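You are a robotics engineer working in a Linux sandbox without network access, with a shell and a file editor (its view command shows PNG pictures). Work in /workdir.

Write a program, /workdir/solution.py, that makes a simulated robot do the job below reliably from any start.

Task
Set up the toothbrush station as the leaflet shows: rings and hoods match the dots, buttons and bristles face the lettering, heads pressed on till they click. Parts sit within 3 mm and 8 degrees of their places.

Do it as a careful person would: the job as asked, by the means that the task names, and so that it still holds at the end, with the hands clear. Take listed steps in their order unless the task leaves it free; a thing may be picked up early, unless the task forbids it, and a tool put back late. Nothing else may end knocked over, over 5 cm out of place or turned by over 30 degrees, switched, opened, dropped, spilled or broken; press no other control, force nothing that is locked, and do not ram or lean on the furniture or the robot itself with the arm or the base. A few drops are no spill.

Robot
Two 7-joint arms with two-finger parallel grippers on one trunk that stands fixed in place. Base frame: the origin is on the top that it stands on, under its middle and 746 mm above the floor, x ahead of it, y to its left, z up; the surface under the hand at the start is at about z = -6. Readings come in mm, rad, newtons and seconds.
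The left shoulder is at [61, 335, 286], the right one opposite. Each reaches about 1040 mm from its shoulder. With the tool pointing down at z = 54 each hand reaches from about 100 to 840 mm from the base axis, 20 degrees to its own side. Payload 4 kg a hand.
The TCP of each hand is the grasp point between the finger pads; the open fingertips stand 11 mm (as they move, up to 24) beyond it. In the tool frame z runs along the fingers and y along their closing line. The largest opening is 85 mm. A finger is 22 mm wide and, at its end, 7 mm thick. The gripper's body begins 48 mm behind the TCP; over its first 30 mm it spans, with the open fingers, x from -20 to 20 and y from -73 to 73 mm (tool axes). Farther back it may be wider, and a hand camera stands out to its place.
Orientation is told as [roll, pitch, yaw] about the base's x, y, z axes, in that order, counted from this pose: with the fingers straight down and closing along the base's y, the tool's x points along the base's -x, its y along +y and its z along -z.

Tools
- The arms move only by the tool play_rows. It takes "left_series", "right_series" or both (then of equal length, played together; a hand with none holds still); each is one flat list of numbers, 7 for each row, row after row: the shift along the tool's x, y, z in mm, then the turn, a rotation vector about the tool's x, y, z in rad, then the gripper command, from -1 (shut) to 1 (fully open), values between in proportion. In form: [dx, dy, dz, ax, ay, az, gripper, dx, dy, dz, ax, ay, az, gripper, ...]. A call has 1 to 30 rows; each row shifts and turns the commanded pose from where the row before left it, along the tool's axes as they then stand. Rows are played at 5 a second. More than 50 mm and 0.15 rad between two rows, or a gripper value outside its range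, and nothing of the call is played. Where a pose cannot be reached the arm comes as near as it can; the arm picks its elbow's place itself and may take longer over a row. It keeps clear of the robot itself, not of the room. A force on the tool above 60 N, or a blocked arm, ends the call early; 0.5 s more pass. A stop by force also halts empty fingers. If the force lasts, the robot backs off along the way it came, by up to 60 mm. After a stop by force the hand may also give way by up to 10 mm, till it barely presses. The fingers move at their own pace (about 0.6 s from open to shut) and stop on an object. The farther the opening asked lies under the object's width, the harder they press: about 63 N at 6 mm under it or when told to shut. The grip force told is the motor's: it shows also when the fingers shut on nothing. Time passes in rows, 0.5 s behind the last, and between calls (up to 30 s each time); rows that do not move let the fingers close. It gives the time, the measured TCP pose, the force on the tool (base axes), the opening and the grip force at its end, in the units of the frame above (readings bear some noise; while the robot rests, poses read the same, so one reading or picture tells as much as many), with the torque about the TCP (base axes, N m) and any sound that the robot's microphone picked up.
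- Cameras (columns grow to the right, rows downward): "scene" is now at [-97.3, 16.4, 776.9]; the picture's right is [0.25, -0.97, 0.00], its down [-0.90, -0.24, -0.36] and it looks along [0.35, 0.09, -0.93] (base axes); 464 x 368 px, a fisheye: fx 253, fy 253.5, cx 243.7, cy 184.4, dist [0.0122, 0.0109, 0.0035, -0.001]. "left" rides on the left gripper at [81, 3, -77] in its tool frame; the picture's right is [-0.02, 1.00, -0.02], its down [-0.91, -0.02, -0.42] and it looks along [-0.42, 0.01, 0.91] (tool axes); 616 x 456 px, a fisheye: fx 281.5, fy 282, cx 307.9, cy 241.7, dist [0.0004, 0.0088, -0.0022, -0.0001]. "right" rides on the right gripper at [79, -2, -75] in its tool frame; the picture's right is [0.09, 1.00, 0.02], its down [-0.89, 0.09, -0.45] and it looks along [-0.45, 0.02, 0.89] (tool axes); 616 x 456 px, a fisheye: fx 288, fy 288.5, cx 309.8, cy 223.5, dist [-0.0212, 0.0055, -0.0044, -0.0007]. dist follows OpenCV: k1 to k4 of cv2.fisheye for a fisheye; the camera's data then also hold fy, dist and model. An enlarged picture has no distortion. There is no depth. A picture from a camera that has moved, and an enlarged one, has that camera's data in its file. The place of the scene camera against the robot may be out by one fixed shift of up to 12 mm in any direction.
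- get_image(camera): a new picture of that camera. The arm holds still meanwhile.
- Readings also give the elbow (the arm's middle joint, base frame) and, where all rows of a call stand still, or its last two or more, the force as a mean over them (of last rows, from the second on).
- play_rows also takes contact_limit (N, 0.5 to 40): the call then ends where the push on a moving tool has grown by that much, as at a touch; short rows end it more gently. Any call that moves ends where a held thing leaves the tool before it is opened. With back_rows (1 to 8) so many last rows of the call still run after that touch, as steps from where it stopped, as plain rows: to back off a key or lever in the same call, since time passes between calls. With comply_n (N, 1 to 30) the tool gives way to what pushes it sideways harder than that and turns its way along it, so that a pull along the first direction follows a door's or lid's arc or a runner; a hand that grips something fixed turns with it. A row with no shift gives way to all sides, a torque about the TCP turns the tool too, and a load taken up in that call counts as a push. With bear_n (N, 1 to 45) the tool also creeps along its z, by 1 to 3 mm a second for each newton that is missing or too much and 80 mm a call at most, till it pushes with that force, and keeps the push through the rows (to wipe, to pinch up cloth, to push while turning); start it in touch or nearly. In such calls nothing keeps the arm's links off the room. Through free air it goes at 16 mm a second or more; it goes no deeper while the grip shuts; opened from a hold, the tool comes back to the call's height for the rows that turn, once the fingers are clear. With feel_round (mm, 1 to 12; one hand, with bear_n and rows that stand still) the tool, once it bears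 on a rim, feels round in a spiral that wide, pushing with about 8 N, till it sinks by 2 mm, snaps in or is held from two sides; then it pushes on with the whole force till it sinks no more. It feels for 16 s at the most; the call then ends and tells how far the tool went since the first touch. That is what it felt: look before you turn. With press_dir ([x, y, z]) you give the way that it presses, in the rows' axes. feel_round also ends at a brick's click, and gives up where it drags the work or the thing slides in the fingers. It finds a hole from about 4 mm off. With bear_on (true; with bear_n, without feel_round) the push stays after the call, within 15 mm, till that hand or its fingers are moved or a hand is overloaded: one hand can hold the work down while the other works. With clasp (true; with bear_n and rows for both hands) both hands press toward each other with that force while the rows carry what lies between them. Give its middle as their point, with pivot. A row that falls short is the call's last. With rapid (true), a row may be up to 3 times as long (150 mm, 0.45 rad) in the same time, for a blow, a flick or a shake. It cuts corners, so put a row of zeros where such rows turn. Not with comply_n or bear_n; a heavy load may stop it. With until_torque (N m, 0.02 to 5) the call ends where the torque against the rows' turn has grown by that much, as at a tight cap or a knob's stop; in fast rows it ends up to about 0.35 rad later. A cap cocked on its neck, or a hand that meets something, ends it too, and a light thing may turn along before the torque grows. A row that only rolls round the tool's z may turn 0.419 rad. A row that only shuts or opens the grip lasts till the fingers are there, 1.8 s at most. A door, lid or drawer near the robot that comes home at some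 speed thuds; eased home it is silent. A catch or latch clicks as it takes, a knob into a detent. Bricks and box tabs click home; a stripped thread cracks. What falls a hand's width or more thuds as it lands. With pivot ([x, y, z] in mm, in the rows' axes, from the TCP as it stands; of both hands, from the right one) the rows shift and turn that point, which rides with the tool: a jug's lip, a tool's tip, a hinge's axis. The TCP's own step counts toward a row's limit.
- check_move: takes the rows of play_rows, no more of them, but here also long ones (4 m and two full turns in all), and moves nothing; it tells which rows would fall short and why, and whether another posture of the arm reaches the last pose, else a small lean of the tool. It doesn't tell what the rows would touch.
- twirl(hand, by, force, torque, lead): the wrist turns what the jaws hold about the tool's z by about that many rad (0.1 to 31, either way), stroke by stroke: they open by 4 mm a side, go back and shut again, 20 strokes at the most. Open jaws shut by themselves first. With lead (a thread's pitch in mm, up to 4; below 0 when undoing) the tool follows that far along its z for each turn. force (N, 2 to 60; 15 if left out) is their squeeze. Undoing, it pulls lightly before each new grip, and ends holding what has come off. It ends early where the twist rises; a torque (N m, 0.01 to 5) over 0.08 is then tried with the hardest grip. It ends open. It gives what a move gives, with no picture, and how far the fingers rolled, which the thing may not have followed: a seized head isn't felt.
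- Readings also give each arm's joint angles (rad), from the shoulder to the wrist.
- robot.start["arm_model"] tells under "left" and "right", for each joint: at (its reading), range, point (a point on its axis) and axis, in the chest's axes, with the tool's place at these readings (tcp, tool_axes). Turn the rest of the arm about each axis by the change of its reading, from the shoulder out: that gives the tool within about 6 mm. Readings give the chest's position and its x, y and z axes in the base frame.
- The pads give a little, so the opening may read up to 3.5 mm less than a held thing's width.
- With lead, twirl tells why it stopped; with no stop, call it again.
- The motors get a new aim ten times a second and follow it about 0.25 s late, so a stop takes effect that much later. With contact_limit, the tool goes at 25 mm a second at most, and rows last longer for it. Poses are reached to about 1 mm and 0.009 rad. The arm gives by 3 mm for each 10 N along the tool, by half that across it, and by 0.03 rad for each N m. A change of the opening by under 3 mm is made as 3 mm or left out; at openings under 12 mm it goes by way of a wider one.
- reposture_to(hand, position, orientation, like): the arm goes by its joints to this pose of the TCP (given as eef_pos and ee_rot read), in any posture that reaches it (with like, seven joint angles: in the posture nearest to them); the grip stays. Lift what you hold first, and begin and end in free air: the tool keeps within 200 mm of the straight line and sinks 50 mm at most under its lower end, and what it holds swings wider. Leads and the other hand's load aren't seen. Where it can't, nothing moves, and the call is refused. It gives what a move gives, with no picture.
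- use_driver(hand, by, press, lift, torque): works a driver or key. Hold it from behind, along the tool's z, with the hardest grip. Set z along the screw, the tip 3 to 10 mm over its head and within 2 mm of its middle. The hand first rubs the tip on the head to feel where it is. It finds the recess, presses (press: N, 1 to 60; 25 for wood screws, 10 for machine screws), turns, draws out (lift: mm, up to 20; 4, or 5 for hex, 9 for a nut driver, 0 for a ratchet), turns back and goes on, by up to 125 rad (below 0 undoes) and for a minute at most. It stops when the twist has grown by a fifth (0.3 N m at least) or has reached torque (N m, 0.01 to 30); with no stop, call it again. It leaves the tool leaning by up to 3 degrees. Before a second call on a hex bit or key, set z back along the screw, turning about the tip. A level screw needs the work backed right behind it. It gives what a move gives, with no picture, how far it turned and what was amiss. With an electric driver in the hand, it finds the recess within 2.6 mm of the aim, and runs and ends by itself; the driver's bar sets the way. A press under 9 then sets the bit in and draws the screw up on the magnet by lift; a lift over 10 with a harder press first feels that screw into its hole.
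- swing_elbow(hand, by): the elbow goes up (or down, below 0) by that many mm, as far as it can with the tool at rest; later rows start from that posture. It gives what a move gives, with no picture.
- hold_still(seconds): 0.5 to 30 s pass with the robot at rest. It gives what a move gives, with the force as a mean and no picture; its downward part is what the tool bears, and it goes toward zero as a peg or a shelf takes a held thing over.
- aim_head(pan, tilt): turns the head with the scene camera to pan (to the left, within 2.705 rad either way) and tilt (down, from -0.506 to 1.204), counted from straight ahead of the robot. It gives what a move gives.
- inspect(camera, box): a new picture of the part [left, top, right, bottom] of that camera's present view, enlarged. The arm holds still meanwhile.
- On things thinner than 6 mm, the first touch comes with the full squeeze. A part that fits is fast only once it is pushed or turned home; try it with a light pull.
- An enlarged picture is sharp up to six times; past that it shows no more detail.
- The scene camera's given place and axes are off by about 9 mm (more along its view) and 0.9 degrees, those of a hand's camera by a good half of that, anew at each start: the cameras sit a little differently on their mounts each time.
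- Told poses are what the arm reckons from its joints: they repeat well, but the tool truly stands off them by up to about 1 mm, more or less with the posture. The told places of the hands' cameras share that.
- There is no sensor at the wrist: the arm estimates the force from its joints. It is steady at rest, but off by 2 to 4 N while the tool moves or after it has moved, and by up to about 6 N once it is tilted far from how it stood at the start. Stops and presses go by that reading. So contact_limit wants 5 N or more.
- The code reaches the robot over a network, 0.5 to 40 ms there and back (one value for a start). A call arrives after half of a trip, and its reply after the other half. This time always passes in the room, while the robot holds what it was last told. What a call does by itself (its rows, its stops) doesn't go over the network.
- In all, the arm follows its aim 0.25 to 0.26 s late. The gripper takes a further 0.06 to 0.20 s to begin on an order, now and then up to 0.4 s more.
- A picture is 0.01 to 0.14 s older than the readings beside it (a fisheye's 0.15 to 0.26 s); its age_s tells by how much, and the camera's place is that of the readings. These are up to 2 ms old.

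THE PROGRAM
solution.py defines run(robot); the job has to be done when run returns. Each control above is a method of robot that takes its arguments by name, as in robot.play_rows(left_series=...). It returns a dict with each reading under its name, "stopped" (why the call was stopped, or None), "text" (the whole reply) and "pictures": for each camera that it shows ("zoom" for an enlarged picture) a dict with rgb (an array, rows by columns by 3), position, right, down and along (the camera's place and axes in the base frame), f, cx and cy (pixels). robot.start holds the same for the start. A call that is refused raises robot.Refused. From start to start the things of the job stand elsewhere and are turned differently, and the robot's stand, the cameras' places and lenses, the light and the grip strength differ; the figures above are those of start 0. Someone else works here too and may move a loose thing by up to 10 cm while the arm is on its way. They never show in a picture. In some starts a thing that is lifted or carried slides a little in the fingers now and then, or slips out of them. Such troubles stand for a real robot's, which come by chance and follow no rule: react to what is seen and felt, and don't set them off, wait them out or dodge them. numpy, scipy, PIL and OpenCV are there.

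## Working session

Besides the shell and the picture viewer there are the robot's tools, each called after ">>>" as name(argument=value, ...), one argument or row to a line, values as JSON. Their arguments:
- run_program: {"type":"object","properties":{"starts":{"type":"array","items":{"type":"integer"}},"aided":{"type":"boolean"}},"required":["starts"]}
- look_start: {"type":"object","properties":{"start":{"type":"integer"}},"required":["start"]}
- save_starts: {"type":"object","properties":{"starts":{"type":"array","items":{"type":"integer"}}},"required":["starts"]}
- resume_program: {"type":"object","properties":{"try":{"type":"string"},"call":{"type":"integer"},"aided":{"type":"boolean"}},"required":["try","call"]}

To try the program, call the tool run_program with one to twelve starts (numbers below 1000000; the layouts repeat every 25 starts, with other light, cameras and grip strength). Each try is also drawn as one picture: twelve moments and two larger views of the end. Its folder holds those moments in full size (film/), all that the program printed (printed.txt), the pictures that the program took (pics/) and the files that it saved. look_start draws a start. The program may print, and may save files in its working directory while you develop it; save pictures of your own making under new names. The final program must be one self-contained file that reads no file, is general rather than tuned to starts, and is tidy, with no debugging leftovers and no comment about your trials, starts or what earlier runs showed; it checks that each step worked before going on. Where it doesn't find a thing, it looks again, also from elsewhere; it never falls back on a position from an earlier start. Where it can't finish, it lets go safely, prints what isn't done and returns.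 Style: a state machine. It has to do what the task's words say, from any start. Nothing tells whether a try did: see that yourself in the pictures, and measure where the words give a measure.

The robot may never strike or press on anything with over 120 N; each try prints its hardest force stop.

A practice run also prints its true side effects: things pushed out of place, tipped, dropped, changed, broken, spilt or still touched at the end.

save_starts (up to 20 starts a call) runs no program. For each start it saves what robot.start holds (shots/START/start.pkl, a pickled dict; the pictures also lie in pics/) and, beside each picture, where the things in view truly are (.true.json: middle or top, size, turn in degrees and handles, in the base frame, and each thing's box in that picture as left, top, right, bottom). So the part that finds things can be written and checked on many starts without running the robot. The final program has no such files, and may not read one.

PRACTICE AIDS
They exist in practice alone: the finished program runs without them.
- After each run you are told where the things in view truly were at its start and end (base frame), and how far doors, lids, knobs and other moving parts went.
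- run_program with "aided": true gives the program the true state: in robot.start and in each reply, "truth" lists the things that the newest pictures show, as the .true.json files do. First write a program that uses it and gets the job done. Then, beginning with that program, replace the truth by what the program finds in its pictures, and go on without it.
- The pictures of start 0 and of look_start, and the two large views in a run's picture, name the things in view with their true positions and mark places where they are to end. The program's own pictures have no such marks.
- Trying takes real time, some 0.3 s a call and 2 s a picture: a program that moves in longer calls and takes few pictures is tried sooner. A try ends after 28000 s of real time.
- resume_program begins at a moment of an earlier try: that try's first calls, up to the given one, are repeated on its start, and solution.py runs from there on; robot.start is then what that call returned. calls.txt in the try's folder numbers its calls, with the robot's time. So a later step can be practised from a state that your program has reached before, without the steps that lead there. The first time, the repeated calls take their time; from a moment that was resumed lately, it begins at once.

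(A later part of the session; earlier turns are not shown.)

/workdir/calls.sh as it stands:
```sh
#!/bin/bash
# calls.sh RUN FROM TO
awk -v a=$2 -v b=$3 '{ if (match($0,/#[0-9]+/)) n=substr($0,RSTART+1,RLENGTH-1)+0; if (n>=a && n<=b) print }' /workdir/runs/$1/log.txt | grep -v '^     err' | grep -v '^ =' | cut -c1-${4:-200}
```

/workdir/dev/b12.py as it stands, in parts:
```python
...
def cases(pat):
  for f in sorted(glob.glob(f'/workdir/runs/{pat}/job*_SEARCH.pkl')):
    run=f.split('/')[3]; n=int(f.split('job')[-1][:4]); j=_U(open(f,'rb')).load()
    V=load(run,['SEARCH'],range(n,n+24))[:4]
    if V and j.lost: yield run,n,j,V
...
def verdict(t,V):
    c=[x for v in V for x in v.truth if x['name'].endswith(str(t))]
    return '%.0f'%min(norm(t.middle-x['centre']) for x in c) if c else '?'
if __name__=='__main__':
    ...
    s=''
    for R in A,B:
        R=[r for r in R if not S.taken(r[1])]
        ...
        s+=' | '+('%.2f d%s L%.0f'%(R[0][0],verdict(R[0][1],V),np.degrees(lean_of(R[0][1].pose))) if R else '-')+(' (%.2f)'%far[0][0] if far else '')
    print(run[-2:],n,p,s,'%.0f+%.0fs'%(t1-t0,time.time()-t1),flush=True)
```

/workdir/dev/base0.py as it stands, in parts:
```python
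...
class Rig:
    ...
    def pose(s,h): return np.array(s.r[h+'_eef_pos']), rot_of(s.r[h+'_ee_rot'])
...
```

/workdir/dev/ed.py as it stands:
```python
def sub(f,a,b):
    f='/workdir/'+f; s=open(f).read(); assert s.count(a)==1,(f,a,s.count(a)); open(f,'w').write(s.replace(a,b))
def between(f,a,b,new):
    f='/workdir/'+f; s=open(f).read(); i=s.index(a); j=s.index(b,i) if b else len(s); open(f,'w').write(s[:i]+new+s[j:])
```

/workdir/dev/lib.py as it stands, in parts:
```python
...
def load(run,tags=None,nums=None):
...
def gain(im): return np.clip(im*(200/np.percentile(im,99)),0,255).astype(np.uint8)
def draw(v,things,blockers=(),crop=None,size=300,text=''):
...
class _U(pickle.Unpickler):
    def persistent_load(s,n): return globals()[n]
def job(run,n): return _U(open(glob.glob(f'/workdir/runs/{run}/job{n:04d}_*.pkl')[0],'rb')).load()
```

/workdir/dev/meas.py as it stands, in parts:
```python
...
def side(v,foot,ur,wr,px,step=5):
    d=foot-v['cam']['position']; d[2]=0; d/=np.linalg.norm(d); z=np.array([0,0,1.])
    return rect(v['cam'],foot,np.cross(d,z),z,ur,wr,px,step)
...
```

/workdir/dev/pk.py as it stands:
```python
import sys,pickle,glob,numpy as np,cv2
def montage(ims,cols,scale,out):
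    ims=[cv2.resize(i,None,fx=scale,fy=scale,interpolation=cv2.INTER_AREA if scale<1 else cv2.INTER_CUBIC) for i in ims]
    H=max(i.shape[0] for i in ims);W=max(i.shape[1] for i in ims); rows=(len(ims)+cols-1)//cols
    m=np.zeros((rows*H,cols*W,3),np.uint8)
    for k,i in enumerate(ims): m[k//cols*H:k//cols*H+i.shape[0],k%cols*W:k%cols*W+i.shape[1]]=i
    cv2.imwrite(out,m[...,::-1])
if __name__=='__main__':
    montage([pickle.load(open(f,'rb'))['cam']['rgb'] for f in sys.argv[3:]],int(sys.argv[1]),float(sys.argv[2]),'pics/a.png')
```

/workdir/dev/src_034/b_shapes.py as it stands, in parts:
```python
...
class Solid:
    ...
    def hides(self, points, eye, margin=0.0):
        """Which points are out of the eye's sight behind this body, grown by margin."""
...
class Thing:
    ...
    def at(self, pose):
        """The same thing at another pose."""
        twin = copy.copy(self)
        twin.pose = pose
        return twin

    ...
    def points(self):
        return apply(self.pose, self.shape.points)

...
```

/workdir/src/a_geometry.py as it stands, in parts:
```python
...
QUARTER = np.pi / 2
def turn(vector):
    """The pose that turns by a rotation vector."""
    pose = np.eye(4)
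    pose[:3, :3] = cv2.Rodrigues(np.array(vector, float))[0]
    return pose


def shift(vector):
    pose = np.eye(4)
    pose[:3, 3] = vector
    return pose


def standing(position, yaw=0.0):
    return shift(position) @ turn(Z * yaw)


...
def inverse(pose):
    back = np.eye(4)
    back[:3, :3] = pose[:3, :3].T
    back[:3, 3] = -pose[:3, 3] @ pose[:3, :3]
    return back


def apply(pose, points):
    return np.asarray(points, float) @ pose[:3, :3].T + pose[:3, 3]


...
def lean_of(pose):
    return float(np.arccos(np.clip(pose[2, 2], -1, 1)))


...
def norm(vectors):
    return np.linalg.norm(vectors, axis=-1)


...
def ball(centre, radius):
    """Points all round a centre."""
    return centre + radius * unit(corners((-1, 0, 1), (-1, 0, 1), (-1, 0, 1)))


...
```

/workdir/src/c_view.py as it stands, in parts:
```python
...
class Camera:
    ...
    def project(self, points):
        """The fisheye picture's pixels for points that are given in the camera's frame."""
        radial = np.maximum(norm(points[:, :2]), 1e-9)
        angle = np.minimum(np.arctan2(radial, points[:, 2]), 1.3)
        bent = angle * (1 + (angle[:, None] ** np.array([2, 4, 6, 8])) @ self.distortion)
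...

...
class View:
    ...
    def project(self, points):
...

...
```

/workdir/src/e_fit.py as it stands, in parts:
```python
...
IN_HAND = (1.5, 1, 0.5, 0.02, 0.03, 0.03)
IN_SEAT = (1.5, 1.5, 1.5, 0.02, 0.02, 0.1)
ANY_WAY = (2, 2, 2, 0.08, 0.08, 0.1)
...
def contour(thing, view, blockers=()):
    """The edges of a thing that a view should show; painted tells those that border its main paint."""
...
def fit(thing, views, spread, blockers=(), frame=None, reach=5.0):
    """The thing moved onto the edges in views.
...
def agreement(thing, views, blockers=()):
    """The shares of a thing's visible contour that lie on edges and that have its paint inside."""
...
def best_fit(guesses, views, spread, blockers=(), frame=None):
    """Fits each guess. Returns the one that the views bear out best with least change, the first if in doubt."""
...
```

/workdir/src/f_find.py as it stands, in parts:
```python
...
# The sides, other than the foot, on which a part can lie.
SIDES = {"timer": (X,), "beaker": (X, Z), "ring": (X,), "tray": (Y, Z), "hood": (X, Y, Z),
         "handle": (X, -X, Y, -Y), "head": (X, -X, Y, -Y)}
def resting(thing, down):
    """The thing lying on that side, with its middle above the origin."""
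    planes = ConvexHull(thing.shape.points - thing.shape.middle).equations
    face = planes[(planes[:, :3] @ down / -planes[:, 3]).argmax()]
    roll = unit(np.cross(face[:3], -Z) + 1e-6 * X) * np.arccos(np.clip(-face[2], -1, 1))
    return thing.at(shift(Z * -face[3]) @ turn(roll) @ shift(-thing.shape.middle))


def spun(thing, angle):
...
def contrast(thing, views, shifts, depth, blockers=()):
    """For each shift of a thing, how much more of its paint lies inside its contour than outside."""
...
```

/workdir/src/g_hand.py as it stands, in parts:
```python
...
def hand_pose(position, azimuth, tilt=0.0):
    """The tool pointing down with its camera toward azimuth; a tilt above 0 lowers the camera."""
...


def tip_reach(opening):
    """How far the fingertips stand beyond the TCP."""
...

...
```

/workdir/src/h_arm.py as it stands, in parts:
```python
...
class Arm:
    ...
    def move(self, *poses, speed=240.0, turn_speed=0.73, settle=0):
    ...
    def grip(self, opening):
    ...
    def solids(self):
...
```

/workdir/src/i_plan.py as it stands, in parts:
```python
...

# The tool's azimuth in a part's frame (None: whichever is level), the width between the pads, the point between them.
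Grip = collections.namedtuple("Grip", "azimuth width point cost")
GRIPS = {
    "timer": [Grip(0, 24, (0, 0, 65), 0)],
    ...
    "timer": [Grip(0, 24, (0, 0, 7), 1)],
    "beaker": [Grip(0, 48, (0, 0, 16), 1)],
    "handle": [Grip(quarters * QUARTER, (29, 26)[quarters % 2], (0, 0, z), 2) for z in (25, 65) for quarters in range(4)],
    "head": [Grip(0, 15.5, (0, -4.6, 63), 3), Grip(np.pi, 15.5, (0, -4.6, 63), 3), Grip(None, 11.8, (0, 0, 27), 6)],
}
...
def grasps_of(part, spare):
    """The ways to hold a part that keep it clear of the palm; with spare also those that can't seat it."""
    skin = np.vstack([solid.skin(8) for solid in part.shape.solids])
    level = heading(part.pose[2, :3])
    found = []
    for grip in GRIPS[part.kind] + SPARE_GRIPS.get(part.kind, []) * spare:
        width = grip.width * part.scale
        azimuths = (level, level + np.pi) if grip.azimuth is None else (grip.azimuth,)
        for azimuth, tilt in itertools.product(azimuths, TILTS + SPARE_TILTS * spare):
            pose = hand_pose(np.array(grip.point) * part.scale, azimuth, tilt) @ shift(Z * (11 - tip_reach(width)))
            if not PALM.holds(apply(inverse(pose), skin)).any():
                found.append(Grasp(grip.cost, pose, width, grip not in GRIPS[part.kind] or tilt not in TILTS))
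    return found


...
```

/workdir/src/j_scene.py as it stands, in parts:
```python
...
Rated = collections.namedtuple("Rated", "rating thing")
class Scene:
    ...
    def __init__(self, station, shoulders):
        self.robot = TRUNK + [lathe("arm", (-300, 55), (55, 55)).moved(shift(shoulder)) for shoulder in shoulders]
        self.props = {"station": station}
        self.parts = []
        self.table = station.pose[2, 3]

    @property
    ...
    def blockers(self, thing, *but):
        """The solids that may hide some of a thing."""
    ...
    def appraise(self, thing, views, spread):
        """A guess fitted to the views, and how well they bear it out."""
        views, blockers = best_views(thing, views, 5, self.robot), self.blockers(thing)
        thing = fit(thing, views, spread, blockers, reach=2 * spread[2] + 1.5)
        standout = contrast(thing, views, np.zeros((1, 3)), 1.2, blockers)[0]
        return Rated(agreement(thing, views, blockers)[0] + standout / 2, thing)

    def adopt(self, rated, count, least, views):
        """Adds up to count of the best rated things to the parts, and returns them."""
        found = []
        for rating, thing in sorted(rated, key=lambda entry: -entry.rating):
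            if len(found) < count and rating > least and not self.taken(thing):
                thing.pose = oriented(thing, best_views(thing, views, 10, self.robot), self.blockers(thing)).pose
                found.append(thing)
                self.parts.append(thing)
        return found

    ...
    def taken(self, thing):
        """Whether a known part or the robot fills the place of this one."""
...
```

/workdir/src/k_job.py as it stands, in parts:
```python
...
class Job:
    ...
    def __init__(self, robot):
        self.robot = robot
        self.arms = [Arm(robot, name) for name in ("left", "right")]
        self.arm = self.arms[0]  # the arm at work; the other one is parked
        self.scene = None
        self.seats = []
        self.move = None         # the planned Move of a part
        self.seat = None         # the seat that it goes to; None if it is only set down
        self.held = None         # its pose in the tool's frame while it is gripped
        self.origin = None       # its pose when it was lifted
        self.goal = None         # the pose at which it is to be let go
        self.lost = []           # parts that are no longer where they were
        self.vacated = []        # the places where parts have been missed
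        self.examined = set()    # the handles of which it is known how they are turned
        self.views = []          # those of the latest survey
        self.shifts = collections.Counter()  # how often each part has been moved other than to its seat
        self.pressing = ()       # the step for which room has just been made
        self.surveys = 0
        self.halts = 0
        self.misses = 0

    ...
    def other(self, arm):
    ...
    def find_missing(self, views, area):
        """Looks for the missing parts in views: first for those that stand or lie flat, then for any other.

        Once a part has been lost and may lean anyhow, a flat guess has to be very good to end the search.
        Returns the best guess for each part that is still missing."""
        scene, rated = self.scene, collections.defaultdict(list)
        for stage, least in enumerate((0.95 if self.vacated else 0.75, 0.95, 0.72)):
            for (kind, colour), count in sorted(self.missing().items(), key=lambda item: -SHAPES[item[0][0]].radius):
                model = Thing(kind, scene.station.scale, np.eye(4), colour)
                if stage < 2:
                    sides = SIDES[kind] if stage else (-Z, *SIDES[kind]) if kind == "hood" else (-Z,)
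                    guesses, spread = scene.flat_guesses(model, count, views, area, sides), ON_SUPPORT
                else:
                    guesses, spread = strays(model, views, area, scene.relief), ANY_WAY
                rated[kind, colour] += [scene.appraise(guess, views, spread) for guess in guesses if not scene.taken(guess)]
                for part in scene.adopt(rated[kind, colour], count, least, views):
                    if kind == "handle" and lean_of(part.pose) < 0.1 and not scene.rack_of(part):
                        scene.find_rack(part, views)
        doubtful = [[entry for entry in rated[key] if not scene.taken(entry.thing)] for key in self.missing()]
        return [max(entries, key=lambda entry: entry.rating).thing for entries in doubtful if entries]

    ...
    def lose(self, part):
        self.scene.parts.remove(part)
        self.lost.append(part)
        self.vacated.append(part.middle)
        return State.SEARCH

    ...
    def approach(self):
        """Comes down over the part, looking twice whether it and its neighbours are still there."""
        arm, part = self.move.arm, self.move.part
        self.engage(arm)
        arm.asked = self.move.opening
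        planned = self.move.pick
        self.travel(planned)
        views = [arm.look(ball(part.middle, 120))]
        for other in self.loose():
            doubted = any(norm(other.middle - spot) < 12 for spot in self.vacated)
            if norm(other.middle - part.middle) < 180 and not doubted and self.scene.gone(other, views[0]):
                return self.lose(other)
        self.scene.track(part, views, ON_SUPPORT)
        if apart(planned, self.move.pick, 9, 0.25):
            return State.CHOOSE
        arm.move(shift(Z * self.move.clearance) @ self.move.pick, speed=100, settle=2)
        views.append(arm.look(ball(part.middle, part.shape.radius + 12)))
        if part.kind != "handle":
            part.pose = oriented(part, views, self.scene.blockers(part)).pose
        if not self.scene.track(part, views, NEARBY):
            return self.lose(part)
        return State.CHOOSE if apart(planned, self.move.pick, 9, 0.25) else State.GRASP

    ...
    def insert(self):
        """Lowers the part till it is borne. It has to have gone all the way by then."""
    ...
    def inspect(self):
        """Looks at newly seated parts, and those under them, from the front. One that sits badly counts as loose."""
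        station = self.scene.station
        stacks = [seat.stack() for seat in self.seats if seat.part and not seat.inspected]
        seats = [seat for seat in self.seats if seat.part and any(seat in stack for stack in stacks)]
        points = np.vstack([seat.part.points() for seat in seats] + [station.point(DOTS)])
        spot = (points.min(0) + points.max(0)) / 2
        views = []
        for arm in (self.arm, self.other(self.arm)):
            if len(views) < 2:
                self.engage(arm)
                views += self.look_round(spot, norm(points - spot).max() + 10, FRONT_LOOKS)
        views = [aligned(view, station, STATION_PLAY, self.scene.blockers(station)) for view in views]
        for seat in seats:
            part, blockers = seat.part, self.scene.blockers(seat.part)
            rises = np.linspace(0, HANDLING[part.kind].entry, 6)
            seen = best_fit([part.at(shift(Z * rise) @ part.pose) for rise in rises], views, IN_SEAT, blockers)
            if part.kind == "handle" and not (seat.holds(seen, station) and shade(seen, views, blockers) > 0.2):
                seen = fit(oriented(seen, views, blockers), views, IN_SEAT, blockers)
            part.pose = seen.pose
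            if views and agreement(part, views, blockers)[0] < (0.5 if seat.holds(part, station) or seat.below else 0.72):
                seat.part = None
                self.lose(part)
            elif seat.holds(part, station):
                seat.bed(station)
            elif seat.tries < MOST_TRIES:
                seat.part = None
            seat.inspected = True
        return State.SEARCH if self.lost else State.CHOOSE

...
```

View /tmp/m.png

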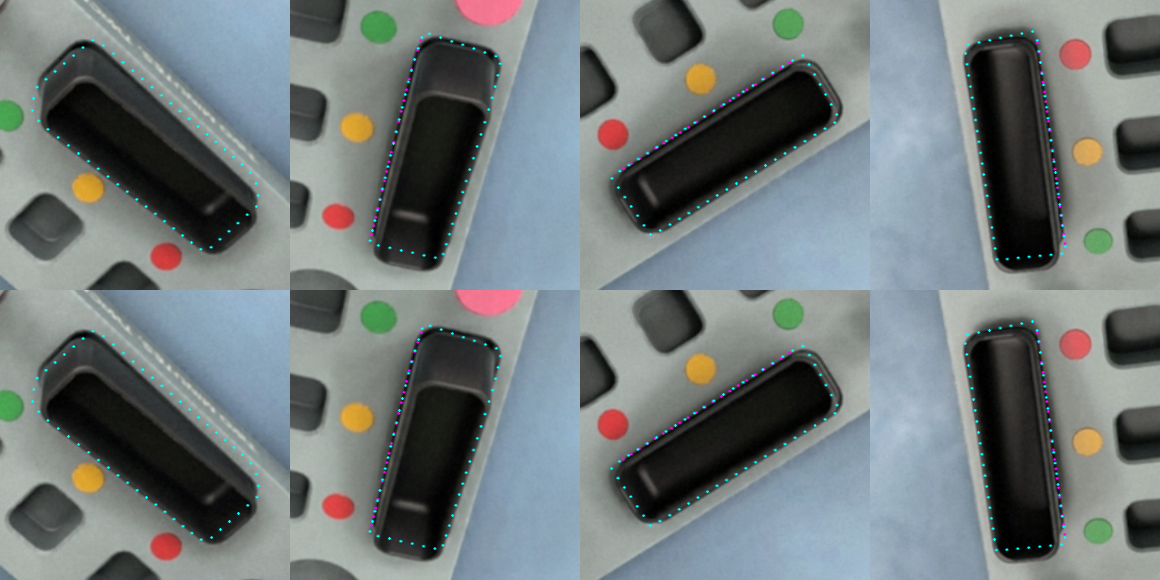

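```bash
cd /workdir && python - <<'E'
import sys; sys.path.insert(0,'dev')
from ed import *
sub('src/j_scene.py','''        standout = contrast(thing, views, np.zeros((1, 3)), 1.2, blockers)[0]
        return Rated(agreement(thing, views, blockers)[0] + standout / 2, thing)
''','''        edges, paint = agreement(thing, views, blockers)
        standout = 0.6 * paint if thing.kind == "tray" else contrast(thing, views, np.zeros((1, 3)), 1.2, blockers)[0]
        return Rated(edges + standout / 2, thing)

    def polish(self, best, views):
        """A rated guess, nudged about for as long as that improves it. A tray has much the same contour on each side."""
        random, middle = np.random.default_rng(0), shift(best.thing.shape.middle)
        for quarters in range(48):
            thing = best.thing
            nudge = shift(random.normal(size=3) * thing.shape.radius / 20) @ turn(random.normal(size=3) * 0.1)
            roll = turn(X * QUARTER * quarters * (thing.kind == "tray"))
            option = self.appraise(thing.at(thing.pose @ middle @ nudge @ roll @ inverse(middle)), views, ANY_WAY)
            best = option if option.rating > best.rating + 0.02 else best
        return best
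''')
sub('dev/b12.py','''    s=\'\'
''','''    s=\'\'; t2=time.time(); C=[S.polish(max([r for r in A+B if not S.taken(r[1])],key=lambda e:e[0]),V)] if [r for r in A+B if not S.taken(r[1])] else []
''')
sub('dev/b12.py','for R in A,B:','for R in A,B,C:')
sub('dev/b12.py',"'%.0f+%.0fs'%(t1-t0,time.time()-t1)","'%.0f+%.0f+%.0fs'%(t1-t0,t2-t1,time.time()-t2)")
sub('dev/b12.py',"""    return '%.0f'%min(norm(t.middle-x['centre']) for x in c) if c else '?'""","""    return '%.0f T%d'%min((norm(t.middle-x['centre']),x['tilt']) for x in c) if c else '?'""")
E
cd dev; (python b12.py '034_start2*' > /tmp/a.txt 2>&1 &); python b12.py '035*';  timeout 500 python b12.py '034_start3*' > /tmp/b.txt; cat /tmp/a.txt /tmp/b.txt | awk '!s[$1 $3 $4]++'
```

```text
25 916 head  | 1.28 d? L92 (0.85) | 1.30 d? L89 (0.37) | 1.33 d? L90 12+5+2s
25 1158 blue hood  | 1.27 d1 T90 L90 (0.44) | 1.28 d1 T90 L89 (0.29) | 1.28 d1 T90 L89 1+2+1s
28 145 tray  | 0.84 d10 T11 L88 | 1.03 d6 T11 L95 (0.25) | 1.03 d6 T11 L95 2+4+2s
25 1186 blue ring  | 0.62 d19 T0 L0 | 1.27 d1 T0 L3 (0.70) | 1.30 d1 T0 L3 0+1+1s
25 1279 green hood  | 1.20 d1 T0 L0 | 1.20 d2 T0 L7 (0.10) | 1.20 d2 T0 L7 1+1+1s
26 377 handle  | 1.28 d1 T90 L90 (0.31) | 1.13 d341 T90 L91 (0.95) | 1.28 d1 T90 L90 3+3+3s
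26 587 yellow ring  | 1.17 d1 T180 L0 (0.51) | 1.23 d1 T180 L6 (0.54) | 1.23 d1 T180 L6 0+2+2s
26 766 green hood  | 1.19 d1 T0 L0 (0.47) | 1.21 d1 T0 L3 (0.40) | 1.24 d1 T0 L1 1+2+1s
27 117 timer  | - | - | - 0+0+0s
27 207 tray  | 0.67 d5 T90 L0 (0.35) | 1.13 d1 T90 L88 (0.25) | 1.13 d1 T90 L88 4+5+2s
27 692 beaker  | 1.30 d1 T87 L87 (0.32) | 0.66 d14 T87 L99 (0.42) | 1.30 d1 T87 L87 1+4+2s
28 119 timer  | 0.45 d36 T90 L0 (0.38) | 1.28 d1 T90 L90 (0.12) | 1.28 d1 T90 L90 1+4+2s
28 913 handle  | 1.36 d1 T90 L90 (0.55) | 1.34 d2 T90 L90 (0.38) | 1.36 d1 T90 L90 8+5+2s
28 1325 yellow hood  | 1.18 d1 T0 L0 | 1.21 d1 T0 L1 | 1.21 d1 T0 L1 1+1+1s
28 1376 red hood  | 1.27 d1 T90 L90 | 0.96 d7 T90 L175 | 1.31 d0 T90 L90 0+0+1s
29 117 timer  | 0.49 d22 T180 L0 | 1.31 d2 T180 L179 (0.19) | 1.31 d2 T180 L179 1+3+2s
29 206 tray  | 1.10 d1 T0 L0 (0.44) | 1.11 d1 T0 L1 | 1.11 d1 T0 L1 4+5+2s
29 1491 yellow hood  | 0.94 d1 T90 L90 | 1.05 d1 T90 L88 | 1.05 d1 T90 L88 0+1+1s
31 166 beaker  | 1.25 d2 T87 L87 (0.37) | 1.05 d3 T87 L89 (0.23) | 1.25 d2 T87 L87 1+5+1s
31 444 handle  | 1.29 d2 T90 L90 (0.46) | 1.23 d2 T90 L90 (0.27) | 1.29 d2 T90 L90 6+3+2s
31 646 red ring  | 1.24 d1 T180 L0 (0.47) | 1.26 d2 T180 L0 (0.65) | 1.26 d2 T180 L0 1+1+2s
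31 865 blue hood  | 1.27 d2 T90 L90 | 0.92 d1 T90 L92 | 1.27 d2 T90 L90 0+0+1s
31 893 green hood  | 0.48 d288 T90 L0 | 0.46 d291 T90 L90 | 0.58 d291 T90 L14 2+1+1s
31 1004 red hood  | 1.30 d2 T90 L90 (0.52) | 1.17 d0 T90 L91 (0.49) | 1.30 d2 T90 L90 3+2+2s
32 116 timer  | 0.44 d35 T90 L0 (0.43) | 1.25 d1 T90 L91 (0.37) | 1.25 d1 T90 L91 1+2+3s
32 208 tray  | 0.99 d2 T90 L88 (0.54) | 1.06 d2 T90 L90 (0.48) | 1.06 d2 T90 L90 4+4+2s
32 487 beaker  | 1.18 d2 T0 L0 | 1.00 d5 T0 L4 (0.38) | 1.18 d2 T0 L0 0+3+2s
32 1014 green ring  | 1.25 d1 T0 L0 (0.48) | 1.26 d1 T0 L3 (0.51) | 1.26 d1 T0 L3 0+1+1s
34 344 handle  | 0.48 d44 T103 L90 (0.46) | 0.89 d2 T103 L103 (0.04) | 0.97 d1 T103 L103 8+5+3s
34 1955 head  | 1.31 d? L0 (0.74) | 0.89 d? L0 (0.40) | 1.33 d? L0 15+4+2s
```

```bash
cd /workdir/dev; python - <<'E'
from b12 import *
for run,n,j,V in cases('035_start28'):
    if n!=145: continue
    p=j.lost[-1]; S=j.scene; mid=shift(p.shape.middle)
    C=[S.appraise(p.at(standing((241,-24,34),np.radians(-99))@turn(Y*a)@inverse(mid)),V,ANY_WAY) for a in(-.19,.19)]
    print([(round(r,2),t.middle,round(np.degrees(lean_of(t.pose))),agreement(t,V,S.blockers(t))) for r,t in C]); c=max(C,key=lambda e:e[0])[1]
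    cv2.imwrite('/tmp/m.png',np.hstack([draw(v,[c],S.blockers(c),c.points(),290) for v in V])[...,::-1])
E
```

```text
[(np.float64(1.07), array([242.39, -24.28,  32.88]), 11, (np.float64(0.7761712014874034), np.float32(0.9715287))), (np.float64(0.92), array([242.5 , -25.74,  33.36]), 5, (np.float64(0.6530177248255091), np.float32(0.8992355)))]
```

```bash
cd /workdir && python - <<'E'
import sys; sys.path.insert(0,'dev')
from ed import *
between('src/j_scene.py','    def polish','    def adopt','')
sub('src/j_scene.py','''        """A guess fitted to the views, and how well they bear it out."""''','''        """A guess fitted to the views, and how well they bear it out. Each earlier miss at its place counts against it."""''')
sub('src/j_scene.py','''        standout = 0.6 * paint if thing.kind == "tray" else contrast(thing, views, np.zeros((1, 3)), 1.2, blockers)[0]
        return Rated(edges + standout / 2, thing)
''','''        if thing.kind == "tray":
            standout = paint * (0.6 + 0.1 * thing.pose[2, 2])
        else:
            standout = contrast(thing, views, np.zeros((1, 3)), 1.2, blockers)[0]
        return Rated(edges + standout / 2 - 0.1 * max(self.misses_at(thing) - 1, 0), thing)

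    def misses_at(self, thing):
        return sum(norm(thing.middle - spot) < 12 for spot in self.vacated)
''')
sub('src/j_scene.py','''        self.parts = []
''','''        self.parts = []
        self.vacated = []  # the places where parts have been missed
''')
sub('src/k_job.py','''        self.vacated = []        # the places where parts have been missed
''','')
sub('src/k_job.py','0.95 if self.vacated','0.95 if scene.vacated')
sub('src/k_job.py','self.vacated.append','self.scene.vacated.append')
sub('src/k_job.py','''            doubted = any(norm(other.middle - spot) < 12 for spot in self.vacated)
            if norm(other.middle - part.middle) < 180 and not doubted and''','''            if norm(other.middle - part.middle) < 180 and not self.scene.misses_at(other) and''')
sub('src/k_job.py','''            seen = best_fit([part.at(shift(Z * rise) @ part.pose) for rise in rises], views, IN_SEAT, blockers)
''','''            tips = (0, -0.18, 0.18) if part.kind == "tray" else (0,)
            guesses = [part.at(shift(Z * rise) @ part.pose @ turn(Y * tip)) for tip in tips for rise in rises]
            seen = best_fit(guesses, views, IN_SEAT, blockers)
''')
sub('src/f_find.py','"tray": (Y, Z)','"tray": (X, Y, Z)')
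sub('src/f_find.py','''    else:
        return thing
''','''    elif thing.kind == "tray" and lean_of(thing.pose) > 0.5:
        twists = [turn(X * QUARTER * quarters) for quarters in range(4)]
    else:
        return thing
''')
f='src/i_plan.py'
sub(f,'''the point between them.
Grip = collections.namedtuple("Grip", "azimuth width point cost")''','''the point between them.
# roll turns the grip about the part's x.
Grip = collections.namedtuple("Grip", "azimuth width point cost roll", defaults=[0])''')
sub(f,'''    "beaker": [Grip(0, 48, (0, 0, 16), 1)],
''','''    "beaker": [Grip(0, 48, (0, 0, 16), 1)],
    "tray": [Grip(azimuth, width, (47, 0, 17), 1, roll) for azimuth in (0, np.pi) for width, roll in ((31, 0), (34, QUARTER))],
''')
sub(f,'''            pose = hand_pose(np.array(grip.point) * part.scale, azimuth, tilt) @ shift(Z * (11 - tip_reach(width)))''','''            pose = (shift(np.array(grip.point) * part.scale) @ turn(X * grip.roll) @ hand_pose((0, 0, 0), azimuth, tilt)
                    @ shift(Z * (11 - tip_reach(width))))''')
sub('dev/lib.py',"def job(run,n): return _U(open(glob.glob(f'/workdir/runs/{run}/job{n:04d}_*.pkl')[0],'rb')).load()","Scene.vacated=[]\ndef job(run,n): return _U(open(glob.glob(f'/workdir/runs/{run}/job{n:04d}_*.pkl')[0],'rb')).load()")
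E
./seg.sh 035_start25 1227 1320 150 | grep -v '^!!'; ./seg.sh 035_start25 914 1130 170 | grep -v track
```

```text
#1227  * track red hood True [-0.7 0.4 0.0] -0.4° [0.9 0.8] TRUTH-err [-1.1 0.4 0.2] -0.5° tilt 0
== #1227 blue hood DETOUR !! left cost 23.8 tilt 0.2 0.2 w 19.9 34 grasp [-0. 16.1 13.8] (435.1 -90.6 5.0 | 136.6° lean 89.8°) cpu 6.0
#1232  * track blue hood True [ 0.1 0.3 -0.0] -0.8° [0.7 0.9] TRUTH-err [-0.4 0.5 -1. ] -1.3° tilt 90
#1234  * track blue hood True [-0.0 -0.0 0.0] -0.0° [0.8 0.8] TRUTH-err [-0.1 0.7 -0.8] -0.2° tilt 90
#1242 #1243  * aim blue hood foot [-0.2 0.5 0.1] rot [-0.2 -0.3 0.2] [0.9 0.5] TRUTH-err [-0.6 1.7 -0.3] -0.2° tilt 90 goal [0. 0. 0.]
 * insert blue hood [0.5 0.3 0.4] RELEASE clicks 0
#1248  * track blue hood True [0.5 0.4 0.0] -0.0° [0.9 0.9] TRUTH-err [-0.4 1.5 -1. ] -0.0° tilt 90
== #1248 blue hood right cost 12.4 tilt 0.7 0.8 w 19.9 34 grasp [ -0. -13.3 26.6] (150.6 -74.5 5.1 | 180.0° lean 90.2°) cpu 0.0
#1253  * track blue hood True [-0.4 -1.3 -0.0] -1.2° [0.8 0.9] TRUTH-err [-0.5 0.2 -1. ] -1.2° tilt 90
#1255  * track blue hood True [0.0 0.0 0.0] -0.0° [0.8 0.7] TRUTH-err [-0.1 -0.1 -0.9] 0.1° tilt 90
#1263 #1264  * aim blue hood foot [ 2.5 -0.2 3.8] rot [ 0.0 10.5 -0.1] [0.9 0.7] TRUTH-err [ 2.8 0.5 -1.3] 0.1° tilt 0 goal [0. 0. 0.]
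 * insert blue hood [ 0.4 0.4 26.5] AIM clicks 0
#1268 #1269  * aim blue hood foot [ 0.2 -0.0 0.1 ] rot [ 0.0 -0.2 -0.0] [0.9 0.7] TRUTH-err [ 2.4 0.7 -1.9] -0.2° tilt 10 goal [0. 0. 0.]
 * insert blue hood [ 0.4 0.0 26.6] AIM clicks 0
#1273 #1274  * aim blue hood foot [-0.1 0.0 -0. ] rot [-0.0 -0.0 0.0] [0.8 0.8 ] TRUTH-err [ 2.1 0.4 -2.2] -0.2° tilt 10 goal [ 1.5 -0.0 0. ]
 * insert blue hood [-0.0 0.4 26.3] AIM clicks 0
#1278 #1279  * aim blue hood foot [-0.0 -0.0 -0.0] rot [ 0.0 0.0 -0.0] [0.8 0.8] TRUTH-err [ 2.7 0.4 -2.1] -0.2° tilt 10 goal [-1.5 0.0 0. ]
 * insert blue hood [-0.1 0.0 26.3] AIM clicks 0
#1283 #1284  * aim blue hood foot [0.2 0.1 0.0] rot [ 0. -0.0 -0.0] [0.8 0.8 ] TRUTH-err [ 3. 0.2 -1.9] -0.2° tilt 10 goal [ 2.9 -0.1 0. ]
 * insert blue hood [ 1.0 0.2 11.1] AIM clicks 0
#1288 #1289  * aim blue hood foot [-0.1 -0.0 0.0] rot [ 0.0 -0.0 -0.1] [0.9 0.8] TRUTH-err [ 2.4 0.2 -2.2] -0.0° tilt 10 goal [-2.9 0.1 0. ]
 * insert blue hood [-0.1 0.1 26.3 ] CARRY clicks 0
#1295 #1296  * aim blue hood foot [ 0.2 -0.0 -0.0] rot [-0.0 0.2 0.0] [0.9 0.8] TRUTH-err [-0.4 3.2 -1.7] 0.7° tilt 10 goal [ 176.3 -152.2 -207.4]
 * insert blue hood [-0.5 0.9 0.5] RELEASE clicks 0
#1301  * track blue hood True [-1.0 -4.8 0.0] -0.2° [0.9 0.9] TRUTH-err [-0. 1.1 -0.2] -0.2° tilt 0
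#1305 #1308  * inspect head OK [-1.5 0.3 -0. ] 0.4° lean 0.0° [0.9 0.9] 
 * inspect green hood OK [1.3 0.4 0. ] 2.2° lean 0.0° [0.7 0.9] TRUTH-err [ 0.2 -0.6 0.2] 2.1° tilt 0
 * inspect yellow hood OK [0.6 0.3 0. ] -0.8° lean 0.0° [0.7 0.7 ] TRUTH-err [ 0.2 -0.7 -0.8] 0.1° tilt 0
 * inspect red hood OK [0.9 0.6 0. ] -1.5° lean 0.0° [0.8 0.9] TRUTH-err [-0.2 -0. 0.2] -1.6° tilt 0
== #1308 blue hood right cost 8.5 tilt 0.0 0.0 w 23.2 37 grasp [ 0. 0. 30.5] (489.0 -244.9 -6.1 | -0.2° lean 0.0°) cpu 0.1
#1312  * track blue hood True [ 0.0 0.0 -0. ] 0.7° [0.8 0.7] TRUTH-err [ 0. 1.1 -0.2] 0.5° tilt 0
#1314  * track blue hood True [0.0 0. 0.0] 0.1° [0.9 0.7] TRUTH-err [ 0.2 1.1 -0.2] 0.2° tilt 0
!! EXC carry #914 Halted ['stopped in row 6 (right hand): the held thing left the tool; the commanded pose is now the measured one']
!! recover -> SEARCH #916 head ['head']
#919 #923 #927 #931 !! found head (356.7 -423.6 12.6 | 162.0° lean 92.1°) 
== #931 head right cost 8.9 tilt 0.0 0.0 w 11.8 26 grasp [-0. 0. 78.1] (417.1 -434.7 3.7 | -56.1° lean 0.0°) cpu 0.2
#945 #946  * aim head foot [ 0.1 -0.1 -0.2] rot [-0.5 0.5 -0.2] [0.8 0.8 ] goal [-0.2 0.9 -0.0]
 * insert head [-0.9 0.4 7.3] PRESS clicks 0
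 * press head [-0.9 0.4 0.5] RELEASE clicks 1
== #959 head DETOUR !! right cost 19.5 tilt 0.0 0.0 w 16.0 30 grasp [ 0. -4.7 78.1 ] (401.8 -318.2 3.7 | -50.3° lean 0.0°) cpu 6.6
#973 #974  * aim head foot [-0.3 0.1 0.2 ] rot [-0.7 0.2 -0.4] [0.8 0.8] goal [0. 0. 0.]
 * insert head [-0.0 0.0 -0.3] RELEASE clicks 0
== #979 head right cost 8.2 tilt 0.0 0.0 w 11.8 26 grasp [-0. 0. 78.1] (389.7 -291.3 3.8 | -85.6° lean 0.0°) cpu 0.1
#991 #992  * aim head foot [ 0.4 -0.3 -0.1] rot [-0.1 0.3 -0.8] [0.9 0.8] goal [-0.4 0.5 -0.0]
 * insert head [0.1 0.3 7.3] PRESS clicks 0
 * press head [-0.4 0.0 0.2] RELEASE clicks 1
== #1005 head right cost 9.0 tilt 0.0 0.0 w 11.8 26 grasp [-0. 0. 78.1] (490.6 -236.6 -6.3 | -0.7° lean 0.0°) cpu 0.1
#1017 #1018  * aim head foot [ 0.0 0.1 -0.3] rot [-0.5 0.2 -0.5] [0.8 0.8] goal [-0.2 0.4 -0.0]
 * insert head [-0.2 0.3 7.8] PRESS clicks 0
 * press head [-0.5 0.1 0.7] RELEASE clicks 1
== #1032 head DETOUR !! right cost 29.6 tilt 0.8 0.8 w 12.1 26 grasp [16.8 1.3 36.7] (356.7 -423.6 12.6 | 162.0° lean 92.1°) cpu 16.4
#1044 #1045  * aim head foot [ 0.3 -0.3 0.1 ] rot [ 1.0 0.3 -1.9] [0.8 0.8] goal [0. 0. 0.]
 * insert head [ 0.7 0.7 -0.3] RELEASE clicks 0
!! verify -> SEARCH #1050 head ['head']
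#1054 #1057 #1061 #1064 !! found head (506.7 -234.9 2.6 | -168.1° lean 92.1°) 
== #1064 head DETOUR !! right cost 38.8 tilt 0.0 0.0 w 12.1 26 grasp [-18.7 1.4 27.5] (506.7 -234.9 2.6 | -168.1° lean 92.1°) cpu 16.8
#1076 #1077  * aim head foot [-0.3 -0.5 0.5] rot [ 0.1 -0.8 -0.6] [0.9 0.7] goal [0. 0. 0.]
 * insert head [ 0.9 0.2 -0.1] RELEASE clicks 0
== #1082 head DETOUR !! left cost 26.4 tilt 0.8 0.8 w 16.0 32 grasp [-19.6 -3.9 73.7] (530.6 -244.6 2.6 | -70.8° lean 92.0°) cpu 16.5
#1098 #1099  * aim head foot [-0.8 1.2 1.8] rot [-0.4 -2.5 -0.2] [0.8 0.8] goal [0. 0. 0.]
 * insert head [-0.1 -0.2 -0.7] RELEASE clicks 0
== #1104 head right cost 9.2 tilt 0.0 0.0 w 11.8 26 grasp [-0. 0. 78.1] (489.5 -237.1 -6.3 | -30.9° lean 0.0°) cpu 0.1
#1119 #1120  * aim head foot [ 0.4 0.2 -0.0] rot [-0.3 0.4 -0.4] [0.8 0.9] goal [-0.2 -0.0 -0.0]
 * insert head [ 0.1 0.3 13.5] PRESS clicks 0
```

```bash
cd /workdir/dev; cat aimshow.py | head -20; python - <<'E'
from lib import *
ims=[]
for n in(1264,1045):
    j=job('035_start25',n); V=load('035_start25',None,[n-1,n]); p=j.move.part; B=j.scene.blockers(p)+j.arm.solids()
    ims+=[draw(v,[p],B,ball(p.middle,p.shape.radius+8),290,'%.2f'%agreement(p,[v],B)[0]) for v in V]
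    if n==1264:
        q=p.at(j.arm.pose@inverse(j.move.grasp)); q=fit(q,V,IN_HAND,B,j.arm.pose); ims+=[draw(v,[q],B,ball(p.middle,p.shape.radius+8),290,'%.2f'%agreement(q,[v],B)[0]) for v in V]
ims+=[cv2.resize(gain(v.raw),(290,290)) for v in load('035_start25',None,[1050,1054])]
cv2.imwrite('/tmp/m.png',np.vstack([np.hstack(ims[:4]),np.hstack(ims[4:])])[...,::-1])
E
cd ..; ./calls.sh 035_start25 1046 1050 150
```

```text
from lib import *
run=sys.argv[1]; ims=[]
nums=[int(x) for x in sys.argv[2:] if x.isdigit()] or None; tags=['AIM '+x for x in sys.argv[2:] if not x.isdigit()] or None
V=load(run,tags,nums); size=580 if len(V)<=4 else 390 if len(V)<=9 else 290
for v in V:
    j=job(run,v.number); p=j.move.part; h=j.found[0]
    ims.append(draw(v,[p,h],crop=np.vstack([p.points(),ball(j.move.goal[:3,3]+Z*22,14)]),size=size,text=str(v.number)))
montage(ims,1170//size,1,'/workdir/pics/a.png')
   #1046 1739.2 play 1  r [493.7, -257.4, 76.3] [-0.016, 0.796, -1.538] F [-0.7, -1.1, -2.2] Tz -0.23 o 12.4 23.0 q [-0.8, 1.1, -0.9, 1.8, -0.0, 0.8, 
   #1047 1742.0 play 11 {'contact_limit': 8} r [494.4, -256.8, 31.1] [-0.016, 0.798, -1.537] F [0.0, -0.7, -0.5] Tz -0.24 o 12.4 23.3 q [-0.8, 1.2, -0
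 * insert head [ 0.76  0.76 -0.36] RELEASE clicks 0
>> RELEASE #1047
   #1048 1743.5 play 1  r [494.0, -257.9, 31.2] [-0.016, 0.788, -1.537] F [-0.2, -0.4, -1.7] Tz -0.23 o 20.4 0.1 q [-0.8, 1.2, -0.8, 1.8, -0.0, 0.7, 1
   #1049 1745.4 play 7  r [494.0, -258.0, 107.4] [-0.016, 0.788, -1.537] F [-1.5, 0.2, -2.1] Tz -0.44 o 20.4 0.1 q [-0.8, 1.0, -0.9, 1.8, -0.1, 0.8, 1
>> VERIFY #1049
   look #1050 VERIFY head
 * track head False [0. 0. 0.] 0.0° [0.19 0.2 ] 
!! verify -> SEARCH #1050 head ['head']
>> SEARCH #1050
```

View /tmp/m.png

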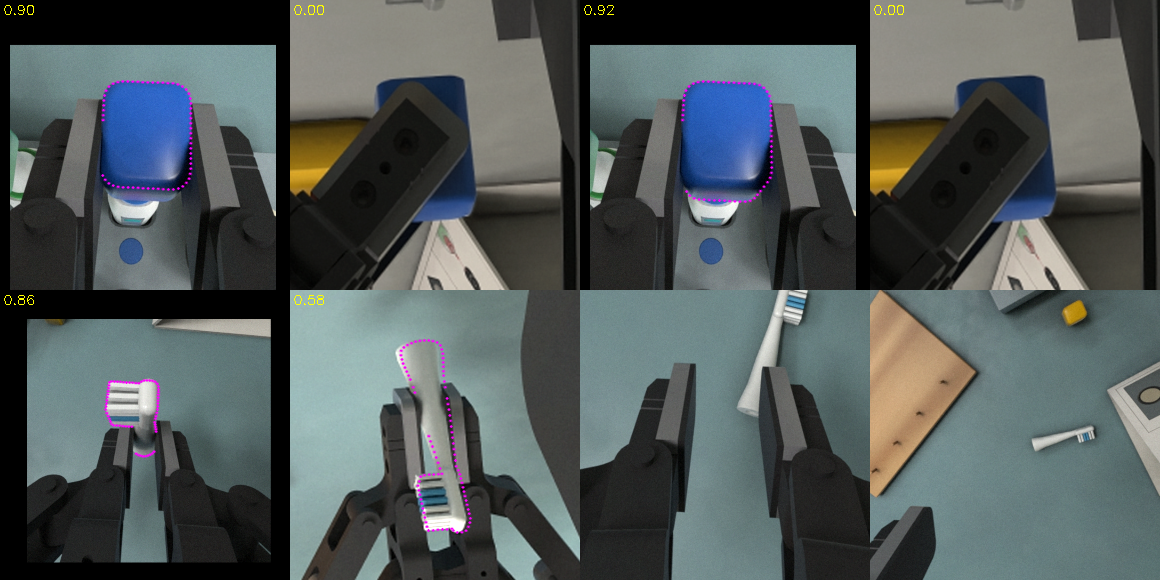

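```bash
cd /workdir/dev; python - <<'E'
from lib import *
import re
n=1264
j=job('035_start25',n); V=load('035_start25',None,[n-1,n]); p=j.move.part; v=V[1]
print([(s.paint,i) for i,s in enumerate(v.screens) if s.hides(p.points(),v.eye,.6).any()],[(s.paint,i) for i,s in enumerate(j.scene.blockers(p)+j.arm.solids()) if s.hides(p.points(),v.eye,.6).any()], apply(inverse(v.tool),p.middle))
for run in('035_start25','035_start27','035_start28','035_start30'):
    o=[]
    for f in sorted(glob.glob(f'/workdir/runs/{run}/job*_INSERT.pkl')):
        n=int(f.split('job')[-1][:4]); j=job(run,n); V=load(run,None,[n]); p=j.move.part
        if V and j.seat:
            v=V[0]; a=len(contour(p,v).points); b=len(contour(p,v,j.scene.blockers(p)+j.arm.solids()).points); v.screens=[]; c=len(contour(p,v).points)
            o.append('%s%s %d/%d'%(p.kind[:2],j.arm.name[0],10*a/(c+.1)+.5,10*b/(c+.1)+.5))
    print(' '.join(o))
E
```

```text
[('palm', 0)] [('pad', 6), ('back', 7)] [-400.58   35.77  244.78]
tir 10/8 trl 10/7 trl 10/7 trl 10/7 trl 10/7 trl 10/7 trl 10/7 trr 10/9 bel 10/6 bel 10/6 har 9/8 hal 5/4 hal 4/3 hal 3/2 rir 10/4 rir 10/6 rir 10/5 rir 10/5 her 5/5 her 8/6 her 10/7 her 0/0 hor 2/1 hor 2/0 hor 0/0 hor 0/0 hor 0/0 hor 0/0 hor 0/0 hor 0/0 hor 0/0 hor 0/0
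tir 10/6 trr 10/8 bel 10/7 bel 10/7 hal 10/8 hal 10/7 hal 9/7 hal 8/6 rir 10/5 rir 10/4 rir 10/5 rir 10/4 her 9/6 her 10/6 her 10/7 her 10/7 hor 6/4 hor 10/7 hor 10/4 hor 10/5
til 10/8 trr 10/6 bel 10/7 ber 10/5 hal 10/4 hal 10/8 hal 9/8 hal 7/5 rir 10/5 rir 10/5 rir 10/5 rir 10/4 her 10/6 her 10/7 her 10/6 her 10/6 hor 10/7 hol 10/7 hor 10/4 hor 10/3
tir 10/7 trr 10/7 bel 10/6 bel 10/6 hal 10/4 hal 10/8 hal 10/7 hal 8/6 rir 10/6 rir 10/8 rir 10/6 rir 10/6 her 10/5 her 10/5 her 10/6 her 10/5 hor 10/5 hor 10/5 hor 10/5 hol 10/6
```

```bash
cd /workdir/dev; python - <<'E'
from lib import *
ims=[]
for run in('035_start25','035_start27','035_start28','035_start30'):
    V=[v for v in load(run,['SURVEY'],range(70)) if v.focal<500]
    for h in('left','right'):
        v=[v for v in V if v.camera.name==h][1]; im=np.clip(v.raw*1.8,0,255).astype(np.uint8)
        for x,c in((25,(255,0,0)),(29,(0,255,0)),(33,(255,255,0))):
            u=v.project(apply(v.tool,[(x,-30,-48),(x,30,-48)])).round().astype(int); cv2.line(im,tuple(u[0].tolist()),tuple(u[1].tolist()),c,1)
        H=im.shape[0]; ims.append(cv2.resize(im[int(H*.74):],(590,150))); print(apply(inverse(v.tool),v.eye))
cv2.imwrite('/tmp/m.png',np.vstack([np.hstack(ims[i:i+2]) for i in range(0,8,2)])[...,::-1])
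E
```

```text
[ 75.31   5.4  -78.4 ]
[ 76.53  -3.28 -75.72]
[ 77.98  -1.42 -79.75]
[ 77.67  -2.46 -78.77]
[ 79.67  -2.69 -81.24]
[ 77.01  -2.5  -75.57]
[ 83.58   2.32 -76.57]
[ 76.9    5.81 -77.57]
```

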